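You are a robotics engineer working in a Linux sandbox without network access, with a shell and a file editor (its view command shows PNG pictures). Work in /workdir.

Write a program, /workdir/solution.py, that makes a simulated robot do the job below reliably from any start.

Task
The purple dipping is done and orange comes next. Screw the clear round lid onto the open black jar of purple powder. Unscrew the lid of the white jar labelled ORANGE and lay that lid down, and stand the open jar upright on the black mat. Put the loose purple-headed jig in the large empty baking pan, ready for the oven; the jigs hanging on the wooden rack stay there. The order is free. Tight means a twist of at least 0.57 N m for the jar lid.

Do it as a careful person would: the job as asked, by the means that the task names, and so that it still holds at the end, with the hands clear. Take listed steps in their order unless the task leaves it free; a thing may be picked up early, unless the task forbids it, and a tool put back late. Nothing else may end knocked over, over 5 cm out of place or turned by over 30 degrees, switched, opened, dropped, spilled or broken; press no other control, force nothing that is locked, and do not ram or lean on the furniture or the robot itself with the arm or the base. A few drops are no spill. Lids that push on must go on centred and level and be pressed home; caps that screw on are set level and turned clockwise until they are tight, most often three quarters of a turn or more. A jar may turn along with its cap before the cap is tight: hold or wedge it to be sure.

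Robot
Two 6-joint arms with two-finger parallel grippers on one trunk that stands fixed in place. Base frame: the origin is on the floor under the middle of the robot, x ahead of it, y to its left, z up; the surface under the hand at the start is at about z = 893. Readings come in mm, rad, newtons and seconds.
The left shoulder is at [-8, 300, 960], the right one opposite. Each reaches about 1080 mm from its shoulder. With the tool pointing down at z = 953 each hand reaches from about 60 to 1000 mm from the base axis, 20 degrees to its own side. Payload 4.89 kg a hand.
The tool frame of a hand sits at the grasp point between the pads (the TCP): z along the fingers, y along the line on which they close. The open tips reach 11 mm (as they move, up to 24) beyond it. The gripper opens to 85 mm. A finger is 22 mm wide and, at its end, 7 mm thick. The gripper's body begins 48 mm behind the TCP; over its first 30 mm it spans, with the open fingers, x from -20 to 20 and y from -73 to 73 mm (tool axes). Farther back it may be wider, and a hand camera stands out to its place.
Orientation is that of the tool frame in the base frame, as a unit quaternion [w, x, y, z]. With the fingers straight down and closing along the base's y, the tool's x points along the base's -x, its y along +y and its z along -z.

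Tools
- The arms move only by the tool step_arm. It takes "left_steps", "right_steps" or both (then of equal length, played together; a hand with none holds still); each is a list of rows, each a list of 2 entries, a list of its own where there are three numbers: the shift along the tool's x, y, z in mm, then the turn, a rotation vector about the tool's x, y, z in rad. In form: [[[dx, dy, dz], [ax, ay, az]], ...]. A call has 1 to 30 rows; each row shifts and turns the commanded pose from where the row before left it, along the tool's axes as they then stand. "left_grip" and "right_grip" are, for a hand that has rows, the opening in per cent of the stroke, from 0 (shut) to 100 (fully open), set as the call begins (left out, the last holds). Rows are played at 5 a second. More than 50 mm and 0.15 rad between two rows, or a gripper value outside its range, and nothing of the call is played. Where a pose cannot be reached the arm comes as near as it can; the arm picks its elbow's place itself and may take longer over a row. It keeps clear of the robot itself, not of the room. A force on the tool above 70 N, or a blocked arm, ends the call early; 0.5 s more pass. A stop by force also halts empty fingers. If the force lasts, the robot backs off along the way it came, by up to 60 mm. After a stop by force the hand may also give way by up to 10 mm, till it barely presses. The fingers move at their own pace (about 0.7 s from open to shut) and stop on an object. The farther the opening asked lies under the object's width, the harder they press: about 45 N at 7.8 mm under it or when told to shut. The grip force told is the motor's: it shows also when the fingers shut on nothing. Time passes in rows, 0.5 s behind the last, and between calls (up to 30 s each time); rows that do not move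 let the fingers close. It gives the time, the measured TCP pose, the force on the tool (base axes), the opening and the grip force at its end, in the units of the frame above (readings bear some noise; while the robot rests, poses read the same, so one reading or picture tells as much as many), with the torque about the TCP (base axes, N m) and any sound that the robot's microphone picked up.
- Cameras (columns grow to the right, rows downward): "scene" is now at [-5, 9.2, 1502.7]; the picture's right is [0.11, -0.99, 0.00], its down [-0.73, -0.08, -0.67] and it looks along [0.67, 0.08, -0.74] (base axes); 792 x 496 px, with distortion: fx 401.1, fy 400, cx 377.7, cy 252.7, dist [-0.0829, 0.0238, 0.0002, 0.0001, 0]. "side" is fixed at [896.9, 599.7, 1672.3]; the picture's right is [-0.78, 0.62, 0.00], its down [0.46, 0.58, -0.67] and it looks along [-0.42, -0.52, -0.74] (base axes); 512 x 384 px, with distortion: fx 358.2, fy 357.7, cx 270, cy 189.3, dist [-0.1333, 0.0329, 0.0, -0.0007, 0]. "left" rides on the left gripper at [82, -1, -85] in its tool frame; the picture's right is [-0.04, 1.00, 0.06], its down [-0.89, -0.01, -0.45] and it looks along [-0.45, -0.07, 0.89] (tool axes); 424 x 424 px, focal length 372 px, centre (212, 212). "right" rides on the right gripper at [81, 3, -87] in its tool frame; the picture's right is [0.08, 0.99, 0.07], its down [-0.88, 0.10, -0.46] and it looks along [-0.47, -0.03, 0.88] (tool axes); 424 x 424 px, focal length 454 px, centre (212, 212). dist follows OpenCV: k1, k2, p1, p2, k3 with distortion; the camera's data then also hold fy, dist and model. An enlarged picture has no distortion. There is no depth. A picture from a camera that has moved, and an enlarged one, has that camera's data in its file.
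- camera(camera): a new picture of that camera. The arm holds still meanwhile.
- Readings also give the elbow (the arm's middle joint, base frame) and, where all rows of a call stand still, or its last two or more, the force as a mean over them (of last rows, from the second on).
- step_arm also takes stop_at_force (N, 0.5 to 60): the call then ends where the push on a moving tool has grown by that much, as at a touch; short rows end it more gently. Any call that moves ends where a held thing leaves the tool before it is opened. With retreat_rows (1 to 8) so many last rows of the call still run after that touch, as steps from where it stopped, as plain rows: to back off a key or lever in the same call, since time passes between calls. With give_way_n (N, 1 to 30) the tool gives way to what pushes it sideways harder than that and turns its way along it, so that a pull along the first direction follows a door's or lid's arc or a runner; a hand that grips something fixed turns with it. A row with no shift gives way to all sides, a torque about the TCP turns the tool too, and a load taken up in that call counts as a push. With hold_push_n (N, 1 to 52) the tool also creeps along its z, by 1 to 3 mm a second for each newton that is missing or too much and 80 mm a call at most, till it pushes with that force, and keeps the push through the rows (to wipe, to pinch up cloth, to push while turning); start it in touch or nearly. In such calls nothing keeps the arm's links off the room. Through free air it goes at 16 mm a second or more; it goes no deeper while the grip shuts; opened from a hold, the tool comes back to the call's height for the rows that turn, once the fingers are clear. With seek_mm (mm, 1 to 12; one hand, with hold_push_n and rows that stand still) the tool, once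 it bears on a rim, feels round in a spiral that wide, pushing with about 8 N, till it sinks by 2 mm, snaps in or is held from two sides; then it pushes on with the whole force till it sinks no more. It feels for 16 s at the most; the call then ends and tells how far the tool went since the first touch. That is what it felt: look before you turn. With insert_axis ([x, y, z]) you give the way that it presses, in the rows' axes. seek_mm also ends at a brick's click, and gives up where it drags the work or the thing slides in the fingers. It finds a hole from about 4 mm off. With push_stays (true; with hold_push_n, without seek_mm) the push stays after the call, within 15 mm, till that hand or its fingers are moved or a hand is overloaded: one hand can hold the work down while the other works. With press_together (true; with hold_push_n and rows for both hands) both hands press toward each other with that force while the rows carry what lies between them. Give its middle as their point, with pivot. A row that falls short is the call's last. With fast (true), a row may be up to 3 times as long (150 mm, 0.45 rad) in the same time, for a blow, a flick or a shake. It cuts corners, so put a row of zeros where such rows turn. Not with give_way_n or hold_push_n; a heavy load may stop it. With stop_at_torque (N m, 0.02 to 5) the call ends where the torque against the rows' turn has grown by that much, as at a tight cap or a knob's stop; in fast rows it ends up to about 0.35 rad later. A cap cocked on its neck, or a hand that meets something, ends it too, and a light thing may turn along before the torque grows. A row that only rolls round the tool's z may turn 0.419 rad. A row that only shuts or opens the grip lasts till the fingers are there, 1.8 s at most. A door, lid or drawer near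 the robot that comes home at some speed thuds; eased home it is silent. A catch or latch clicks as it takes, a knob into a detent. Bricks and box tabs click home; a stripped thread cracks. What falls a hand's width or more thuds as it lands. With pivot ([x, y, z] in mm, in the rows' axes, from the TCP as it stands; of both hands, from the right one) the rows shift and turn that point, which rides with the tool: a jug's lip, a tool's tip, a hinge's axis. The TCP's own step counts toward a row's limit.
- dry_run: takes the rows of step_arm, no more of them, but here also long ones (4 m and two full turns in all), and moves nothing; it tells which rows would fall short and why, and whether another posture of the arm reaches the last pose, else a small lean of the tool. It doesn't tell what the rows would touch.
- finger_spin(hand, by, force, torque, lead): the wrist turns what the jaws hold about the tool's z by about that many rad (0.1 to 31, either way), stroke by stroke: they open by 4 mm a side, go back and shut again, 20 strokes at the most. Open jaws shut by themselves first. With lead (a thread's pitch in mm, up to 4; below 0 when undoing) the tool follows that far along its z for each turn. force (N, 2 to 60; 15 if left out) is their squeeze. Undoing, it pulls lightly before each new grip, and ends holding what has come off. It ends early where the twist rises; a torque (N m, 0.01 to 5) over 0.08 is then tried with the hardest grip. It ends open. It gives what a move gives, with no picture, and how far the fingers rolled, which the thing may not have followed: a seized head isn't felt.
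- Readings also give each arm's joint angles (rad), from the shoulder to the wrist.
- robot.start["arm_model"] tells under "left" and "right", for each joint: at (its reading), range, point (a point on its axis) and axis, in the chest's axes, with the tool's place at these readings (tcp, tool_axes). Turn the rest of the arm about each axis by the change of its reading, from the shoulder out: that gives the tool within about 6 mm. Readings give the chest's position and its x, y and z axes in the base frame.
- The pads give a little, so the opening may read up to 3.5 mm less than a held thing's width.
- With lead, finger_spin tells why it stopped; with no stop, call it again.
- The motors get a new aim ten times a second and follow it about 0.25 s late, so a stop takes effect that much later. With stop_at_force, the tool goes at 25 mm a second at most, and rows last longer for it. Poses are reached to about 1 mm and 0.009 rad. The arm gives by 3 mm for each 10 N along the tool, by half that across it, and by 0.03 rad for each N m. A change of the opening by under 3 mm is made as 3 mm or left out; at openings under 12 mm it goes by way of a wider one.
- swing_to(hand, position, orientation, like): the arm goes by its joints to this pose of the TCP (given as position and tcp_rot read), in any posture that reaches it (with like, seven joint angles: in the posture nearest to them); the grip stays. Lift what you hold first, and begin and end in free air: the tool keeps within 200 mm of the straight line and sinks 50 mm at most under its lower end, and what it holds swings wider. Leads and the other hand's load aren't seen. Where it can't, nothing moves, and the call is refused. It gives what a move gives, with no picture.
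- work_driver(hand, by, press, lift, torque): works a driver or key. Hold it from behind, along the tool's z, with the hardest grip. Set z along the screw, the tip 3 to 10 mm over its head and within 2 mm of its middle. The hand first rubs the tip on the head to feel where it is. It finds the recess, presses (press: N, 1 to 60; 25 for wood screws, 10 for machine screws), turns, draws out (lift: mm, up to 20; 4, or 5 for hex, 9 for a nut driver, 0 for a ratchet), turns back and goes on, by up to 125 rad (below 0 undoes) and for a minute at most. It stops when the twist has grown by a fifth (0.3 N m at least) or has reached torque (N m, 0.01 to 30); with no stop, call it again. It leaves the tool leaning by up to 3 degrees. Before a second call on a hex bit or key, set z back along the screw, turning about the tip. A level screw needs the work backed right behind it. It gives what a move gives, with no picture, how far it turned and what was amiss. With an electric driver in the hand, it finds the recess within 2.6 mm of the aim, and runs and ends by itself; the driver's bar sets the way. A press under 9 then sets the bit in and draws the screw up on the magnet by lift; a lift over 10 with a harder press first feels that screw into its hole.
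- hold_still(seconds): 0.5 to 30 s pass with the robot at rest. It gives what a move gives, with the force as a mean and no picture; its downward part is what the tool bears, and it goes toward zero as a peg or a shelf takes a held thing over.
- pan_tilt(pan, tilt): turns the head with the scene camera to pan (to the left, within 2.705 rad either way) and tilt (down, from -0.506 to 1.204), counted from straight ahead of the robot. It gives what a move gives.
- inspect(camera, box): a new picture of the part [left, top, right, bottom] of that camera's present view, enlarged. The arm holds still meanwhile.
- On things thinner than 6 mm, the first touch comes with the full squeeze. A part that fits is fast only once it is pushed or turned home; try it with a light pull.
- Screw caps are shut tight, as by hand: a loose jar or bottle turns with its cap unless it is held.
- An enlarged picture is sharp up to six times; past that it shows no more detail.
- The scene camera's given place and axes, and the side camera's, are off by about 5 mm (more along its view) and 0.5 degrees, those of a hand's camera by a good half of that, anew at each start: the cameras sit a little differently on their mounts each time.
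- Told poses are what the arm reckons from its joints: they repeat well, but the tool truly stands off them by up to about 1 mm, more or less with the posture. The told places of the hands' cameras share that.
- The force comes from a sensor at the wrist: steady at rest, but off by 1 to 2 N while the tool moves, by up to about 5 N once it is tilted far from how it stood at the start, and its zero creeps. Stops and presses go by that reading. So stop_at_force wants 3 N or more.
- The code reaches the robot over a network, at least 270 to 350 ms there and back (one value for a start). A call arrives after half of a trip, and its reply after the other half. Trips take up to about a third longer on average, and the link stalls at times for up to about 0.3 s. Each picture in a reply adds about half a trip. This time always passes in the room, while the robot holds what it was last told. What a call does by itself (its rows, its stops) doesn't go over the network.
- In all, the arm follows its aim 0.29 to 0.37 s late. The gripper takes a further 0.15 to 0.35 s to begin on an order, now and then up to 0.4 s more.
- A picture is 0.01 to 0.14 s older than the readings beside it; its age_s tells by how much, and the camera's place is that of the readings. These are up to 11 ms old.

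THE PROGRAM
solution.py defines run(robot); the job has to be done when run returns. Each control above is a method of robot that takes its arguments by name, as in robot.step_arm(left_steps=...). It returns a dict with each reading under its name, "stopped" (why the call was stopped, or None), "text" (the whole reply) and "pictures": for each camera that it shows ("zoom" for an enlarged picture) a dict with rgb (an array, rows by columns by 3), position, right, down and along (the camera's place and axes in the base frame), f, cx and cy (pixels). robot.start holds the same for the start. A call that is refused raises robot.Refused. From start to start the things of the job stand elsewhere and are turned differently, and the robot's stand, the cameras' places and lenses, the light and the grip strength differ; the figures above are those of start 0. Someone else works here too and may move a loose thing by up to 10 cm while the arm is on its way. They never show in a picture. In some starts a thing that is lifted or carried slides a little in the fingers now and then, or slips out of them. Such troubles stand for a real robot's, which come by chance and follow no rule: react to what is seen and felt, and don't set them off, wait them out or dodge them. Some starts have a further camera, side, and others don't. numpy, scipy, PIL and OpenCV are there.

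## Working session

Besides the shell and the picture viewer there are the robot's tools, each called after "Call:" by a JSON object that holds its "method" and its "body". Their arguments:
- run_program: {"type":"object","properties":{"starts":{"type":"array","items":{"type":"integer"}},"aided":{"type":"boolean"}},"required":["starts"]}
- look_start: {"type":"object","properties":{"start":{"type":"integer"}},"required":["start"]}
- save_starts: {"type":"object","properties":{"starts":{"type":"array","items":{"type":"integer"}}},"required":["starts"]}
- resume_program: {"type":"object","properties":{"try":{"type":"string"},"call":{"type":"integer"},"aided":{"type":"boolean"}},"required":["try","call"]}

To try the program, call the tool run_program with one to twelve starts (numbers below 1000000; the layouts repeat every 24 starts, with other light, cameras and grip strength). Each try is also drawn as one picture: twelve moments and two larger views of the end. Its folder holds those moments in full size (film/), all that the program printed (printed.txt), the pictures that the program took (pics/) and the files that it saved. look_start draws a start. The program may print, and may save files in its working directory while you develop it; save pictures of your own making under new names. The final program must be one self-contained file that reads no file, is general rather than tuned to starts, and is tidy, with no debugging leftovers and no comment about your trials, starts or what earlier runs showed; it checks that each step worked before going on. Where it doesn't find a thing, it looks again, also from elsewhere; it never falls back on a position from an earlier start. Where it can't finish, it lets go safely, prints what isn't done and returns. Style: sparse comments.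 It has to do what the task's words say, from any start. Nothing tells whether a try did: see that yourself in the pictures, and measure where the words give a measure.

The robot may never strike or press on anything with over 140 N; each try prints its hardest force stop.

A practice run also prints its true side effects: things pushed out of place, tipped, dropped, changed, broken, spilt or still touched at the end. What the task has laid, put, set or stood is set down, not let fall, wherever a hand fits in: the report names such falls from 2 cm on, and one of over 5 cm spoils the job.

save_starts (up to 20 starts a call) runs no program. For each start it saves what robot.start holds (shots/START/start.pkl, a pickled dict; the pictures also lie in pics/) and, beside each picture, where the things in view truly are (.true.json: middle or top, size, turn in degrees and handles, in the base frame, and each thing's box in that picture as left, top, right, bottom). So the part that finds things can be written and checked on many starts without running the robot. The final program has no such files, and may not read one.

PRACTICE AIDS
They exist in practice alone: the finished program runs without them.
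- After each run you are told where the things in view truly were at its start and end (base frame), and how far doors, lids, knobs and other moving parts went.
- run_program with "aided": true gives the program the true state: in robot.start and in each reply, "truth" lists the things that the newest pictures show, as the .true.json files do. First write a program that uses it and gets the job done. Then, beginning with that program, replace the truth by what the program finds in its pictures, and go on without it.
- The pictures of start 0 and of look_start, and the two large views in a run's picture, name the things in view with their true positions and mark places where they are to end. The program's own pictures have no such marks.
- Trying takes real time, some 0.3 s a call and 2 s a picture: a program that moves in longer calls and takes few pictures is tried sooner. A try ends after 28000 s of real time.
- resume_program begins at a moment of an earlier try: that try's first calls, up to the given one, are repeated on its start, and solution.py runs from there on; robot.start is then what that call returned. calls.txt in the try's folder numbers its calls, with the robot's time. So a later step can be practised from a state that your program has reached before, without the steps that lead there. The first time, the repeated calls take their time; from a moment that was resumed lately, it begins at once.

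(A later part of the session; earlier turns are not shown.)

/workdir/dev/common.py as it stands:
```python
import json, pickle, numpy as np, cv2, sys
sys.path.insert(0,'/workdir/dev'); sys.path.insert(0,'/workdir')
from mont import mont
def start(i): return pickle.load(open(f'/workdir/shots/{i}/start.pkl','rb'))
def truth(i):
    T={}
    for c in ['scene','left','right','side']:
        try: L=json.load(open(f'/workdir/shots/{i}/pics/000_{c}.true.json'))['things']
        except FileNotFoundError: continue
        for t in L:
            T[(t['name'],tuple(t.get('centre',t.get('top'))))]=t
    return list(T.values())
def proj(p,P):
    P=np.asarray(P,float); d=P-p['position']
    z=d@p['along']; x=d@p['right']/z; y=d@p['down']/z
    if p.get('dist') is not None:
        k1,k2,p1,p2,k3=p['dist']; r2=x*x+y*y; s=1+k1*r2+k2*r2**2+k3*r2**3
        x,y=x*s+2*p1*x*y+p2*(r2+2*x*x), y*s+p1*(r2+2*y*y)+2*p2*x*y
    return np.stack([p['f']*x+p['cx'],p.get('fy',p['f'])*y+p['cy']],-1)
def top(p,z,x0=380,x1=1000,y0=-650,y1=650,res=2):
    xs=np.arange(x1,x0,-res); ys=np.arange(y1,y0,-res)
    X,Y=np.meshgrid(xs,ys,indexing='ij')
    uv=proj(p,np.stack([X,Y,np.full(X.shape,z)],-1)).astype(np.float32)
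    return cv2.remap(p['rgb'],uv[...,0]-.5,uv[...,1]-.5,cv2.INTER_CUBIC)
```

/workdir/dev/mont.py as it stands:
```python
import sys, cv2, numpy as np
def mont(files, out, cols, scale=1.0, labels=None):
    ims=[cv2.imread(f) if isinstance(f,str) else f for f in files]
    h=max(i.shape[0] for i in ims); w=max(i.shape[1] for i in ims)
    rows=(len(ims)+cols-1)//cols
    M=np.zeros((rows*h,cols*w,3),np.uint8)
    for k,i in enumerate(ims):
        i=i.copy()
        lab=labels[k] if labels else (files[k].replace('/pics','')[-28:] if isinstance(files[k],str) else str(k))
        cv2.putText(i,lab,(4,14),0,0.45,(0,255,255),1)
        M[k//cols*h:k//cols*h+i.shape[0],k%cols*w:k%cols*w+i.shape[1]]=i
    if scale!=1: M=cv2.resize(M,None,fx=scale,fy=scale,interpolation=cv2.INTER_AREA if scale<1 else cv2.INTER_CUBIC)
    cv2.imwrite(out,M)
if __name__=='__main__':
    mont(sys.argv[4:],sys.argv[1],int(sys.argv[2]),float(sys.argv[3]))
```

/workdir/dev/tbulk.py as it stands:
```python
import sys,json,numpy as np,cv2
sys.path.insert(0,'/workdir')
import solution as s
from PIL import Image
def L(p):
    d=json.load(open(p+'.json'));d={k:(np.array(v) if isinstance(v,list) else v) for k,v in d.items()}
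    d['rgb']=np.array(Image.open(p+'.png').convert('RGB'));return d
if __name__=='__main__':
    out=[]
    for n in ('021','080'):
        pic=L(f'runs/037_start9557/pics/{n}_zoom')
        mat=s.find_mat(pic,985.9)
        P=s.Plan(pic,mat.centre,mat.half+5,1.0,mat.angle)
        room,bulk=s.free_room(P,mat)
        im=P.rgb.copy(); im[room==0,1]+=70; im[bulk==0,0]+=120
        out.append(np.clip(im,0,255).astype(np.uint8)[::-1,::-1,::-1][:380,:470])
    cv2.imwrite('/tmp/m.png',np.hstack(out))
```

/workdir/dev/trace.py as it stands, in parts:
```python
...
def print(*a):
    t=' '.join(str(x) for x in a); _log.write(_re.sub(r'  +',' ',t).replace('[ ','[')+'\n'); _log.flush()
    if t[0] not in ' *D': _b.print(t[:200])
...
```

View /tmp/ends.png

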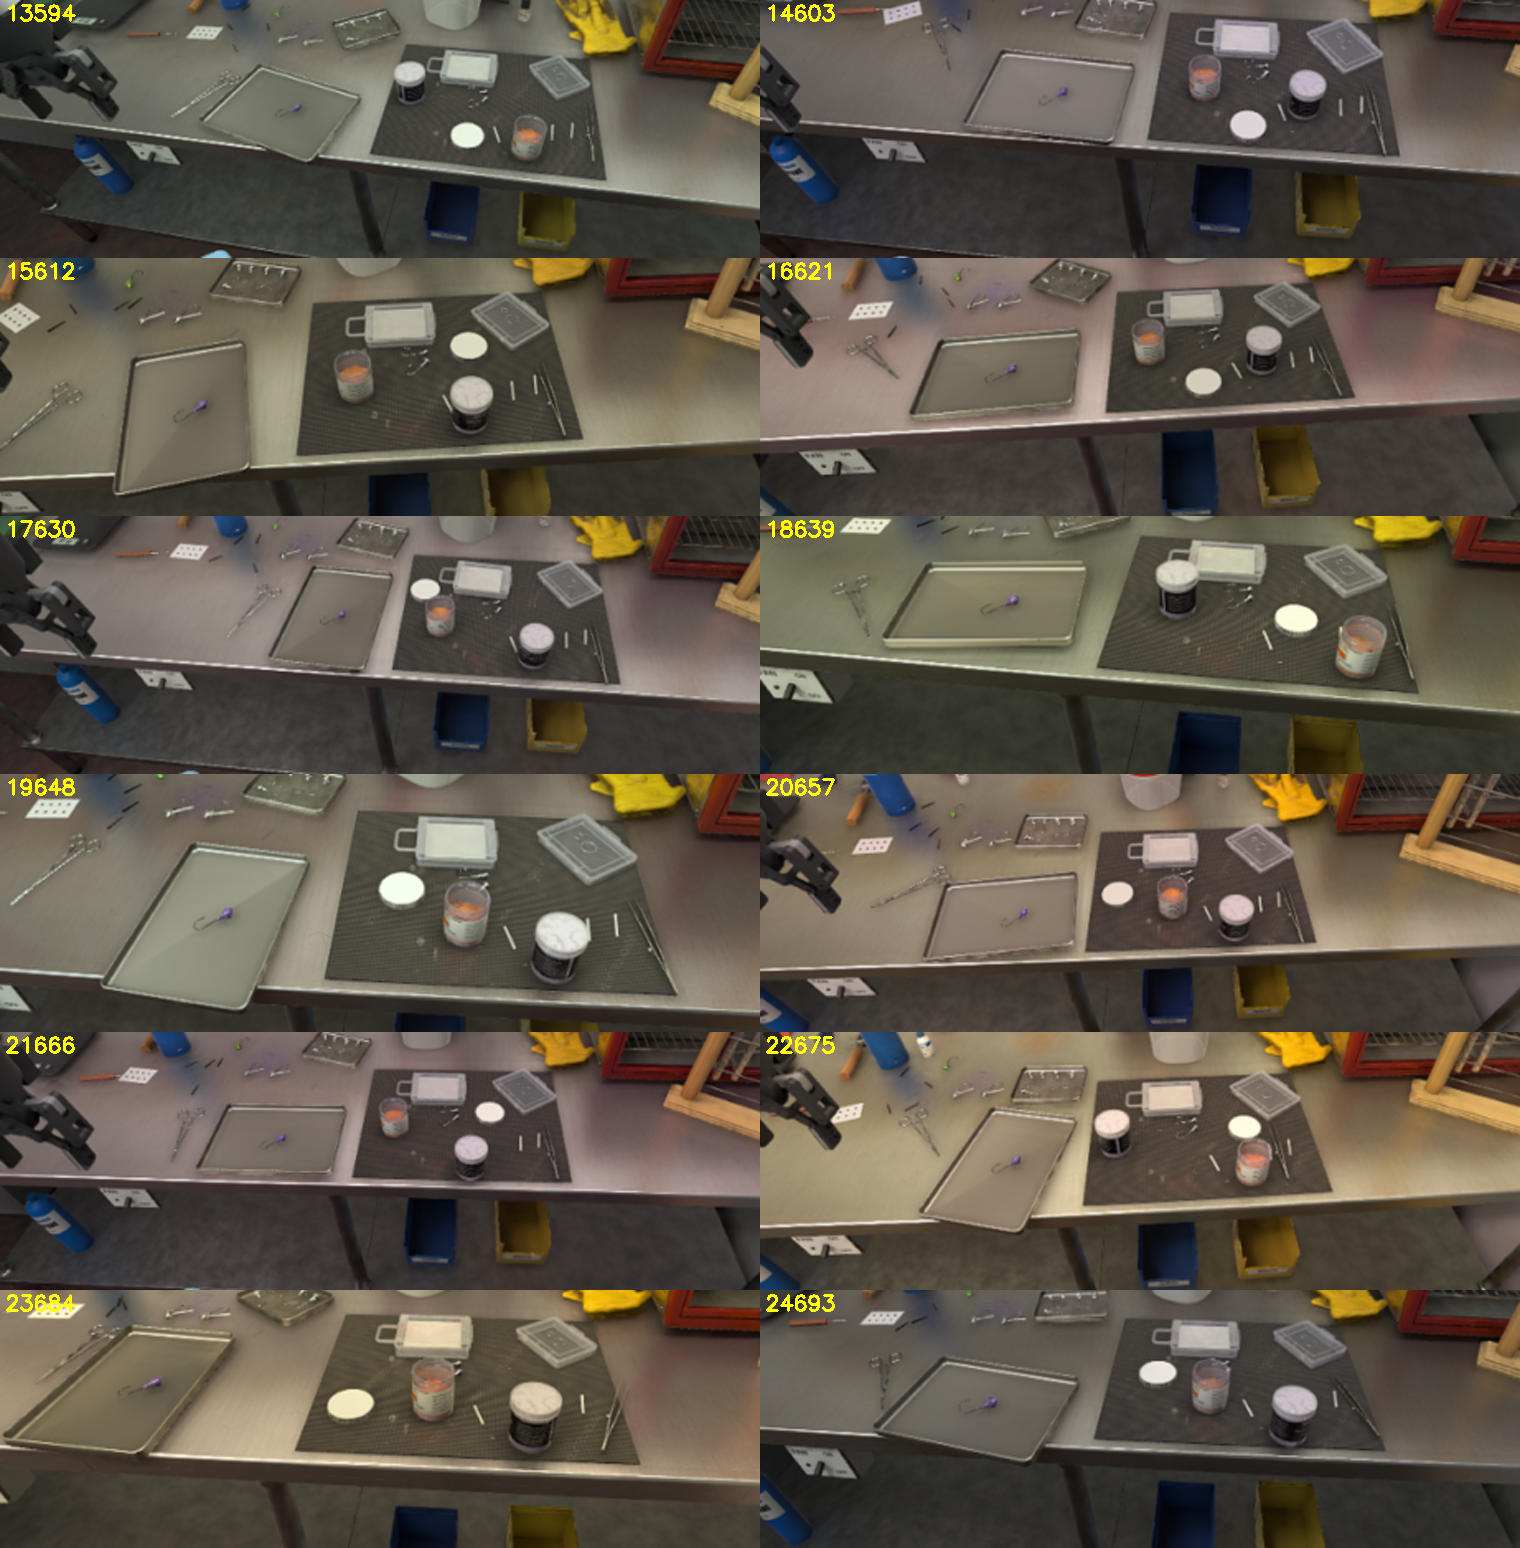

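```bash
cd /workdir && python3 - <<'E'
import sys,glob,os
sys.path.insert(0,'dev')
from common import *
from tbulk import L
import solution as s
for i in (12,708,732):
    print([(t['name'],t['centre'],t['size'],t['tilt'],t['foot_top_z']) for t in truth(i) if t['name']=='powder paint jar' and t['centre'][0]<560])
for d in sorted(glob.glob('runs/0[1-4]*_start*')):
    n=int(d.split('start')[-1])
    if n%24==12 and os.path.exists(d+'/calls.txt'): print(d,len(open(d+'/calls.txt').readlines()))
P='runs/046_start15612/pics/'
np.set_printoptions(precision=1,suppress=True,linewidth=200)
names=sorted(os.path.basename(f)[:-4] for f in glob.glob(P+'*_right.png'))
for a,b,c in (('056','064','147'),('189','196','273'),('312','318','322')):
    bef=L(P+a+'_right'); print('before',bef['position'])
    print(' '.join('%.1f,%.1f,%.1f |'%tuple(L(P+n)['position']) for n in names if b<=n[:3]<=c))
E
cd runs/046_start15612/pics; python3 ../../../dev/mont.py /tmp/m.png 4 0.9 034_right.png 037_right.png 039_right.png 056_right.png 064_right.png 147_right.png 196_right.png 322_right.png
```

```text
[('powder paint jar', [508.0, -27.0, 846.0], [53.0, 52.0, 63.0], 3, [812.0, 879.0])]
[('powder paint jar', [508.0, -27.0, 846.0], [53.0, 52.0, 63.0], 3, [812.0, 879.0])]
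[('powder paint jar', [508.0, -27.0, 846.0], [53.0, 52.0, 63.0], 3, [812.0, 879.0])]
runs/011_start12 305
runs/013_start132 202
runs/020_start24012 245
runs/023_start39012 217
runs/046_start15612 463
before [495.6   3.1 914. ]
492.1,-101.1,977.3 | 494.4,-100.6,977.4 | 493.4,-100.8,977.1 | 493.3,-100.5,977.7 | 492.5,-100.9,977.6 | 494.0,-101.7,977.0 | 493.8,-101.4,978.4 | 493.2,-102.3,976.9 | 493.6,-101.9,977.0 | 492.3,-100.8,977.4 | 492.9,-101.2,977.9 | 491.8,-100.9,977.8 | 494.5,-100.6,977.3 | 494.7,-101.4,977.4 | 493.0,-101.9,977.2 | 492.5,-102.2,977.6 | 491.7,-100.8,977.6 | 494.9,-100.7,977.7 | 495.0,-101.6,977.8 | 492.4,-100.7,977.6 | 493.1,-100.2,978.0 | 493.9,-99.1,977.9 | 494.8,-100.7,977.2 | 493.8,-101.6,977.9 | 494.6,-102.8,978.2 |
before [452.2  27.6 913.6]
448.0,-78.2,977.4 | 448.9,-77.9,978.0 | 448.6,-78.3,977.8 | 448.2,-78.8,977.1 | 448.3,-76.7,979.2 | 448.9,-79.0,978.2 | 447.3,-79.7,977.6 | 448.8,-79.1,977.7 | 448.6,-79.6,977.9 | 449.2,-78.5,978.1 | 448.5,-77.6,979.1 | 447.2,-78.7,978.6 | 449.2,-78.6,978.4 | 448.1,-79.0,977.7 | 449.2,-79.6,978.1 | 447.5,-78.5,978.4 | 449.9,-77.2,978.3 | 449.6,-77.7,978.1 | 448.7,-79.1,977.8 | 449.6,-79.0,978.1 | 448.1,-78.7,977.9 | 447.9,-78.0,978.8 | 447.7,-77.2,977.0 | 448.7,-80.0,977.2 | 449.8,-77.9,977.4 |
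before [453.3  29.2 913.6]
449.5,-77.0,977.2 | 449.0,-77.3,971.2 |
```

View /tmp/m.png

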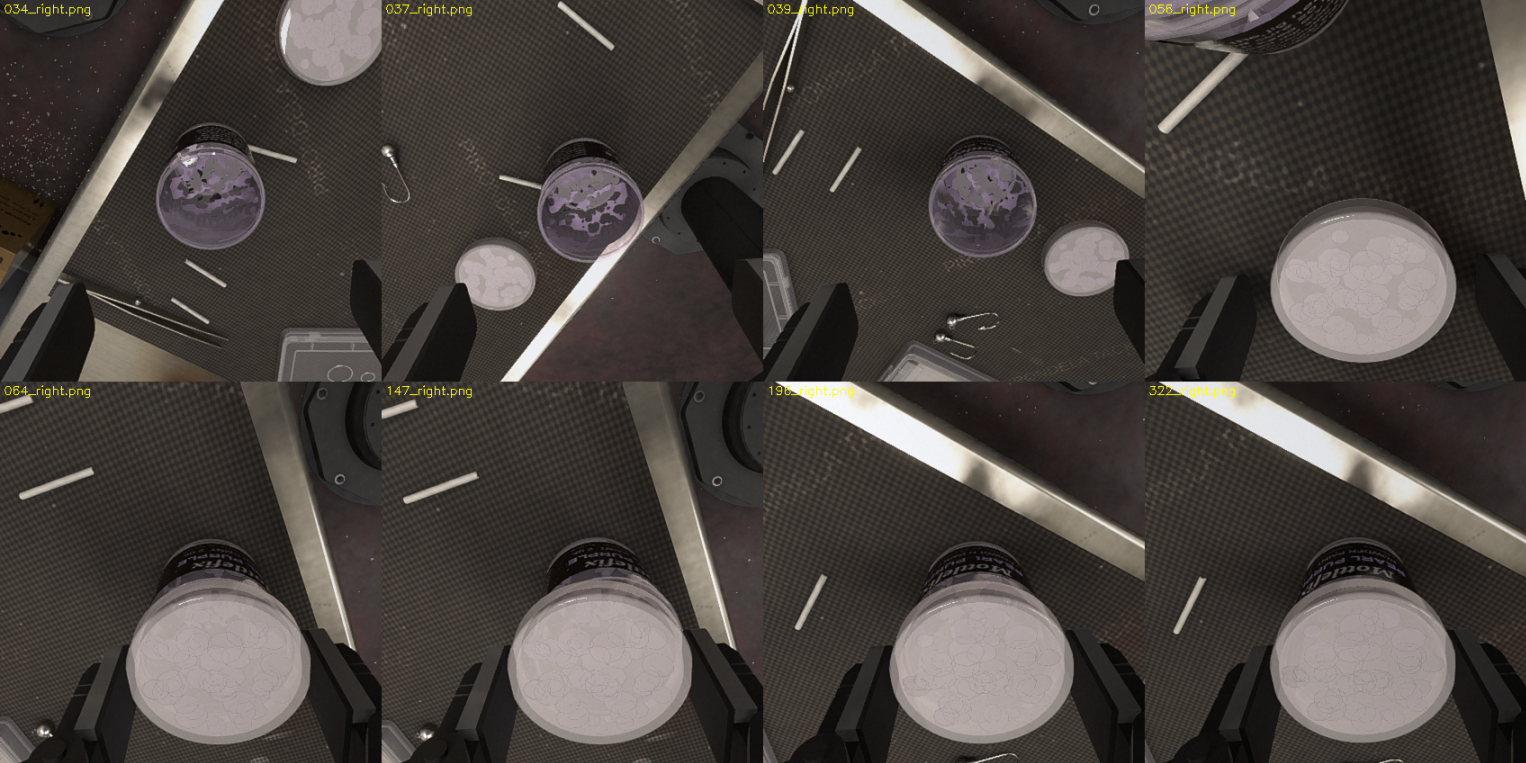

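```bash
cd /workdir && md5sum solution.py dev/solution_046.py && python3 -c "
s=[25702,26711,27720,28729,29738,30747,31756,32765,33774,34783,35792,36801]
print([x%24 for x in s])"
```

```text
d970880420055f44666125e2c640e322  solution.py
d970880420055f44666125e2c640e322  dev/solution_046.py
[22, 23, 0, 1, 2, 3, 4, 5, 6, 7, 8, 9]
```

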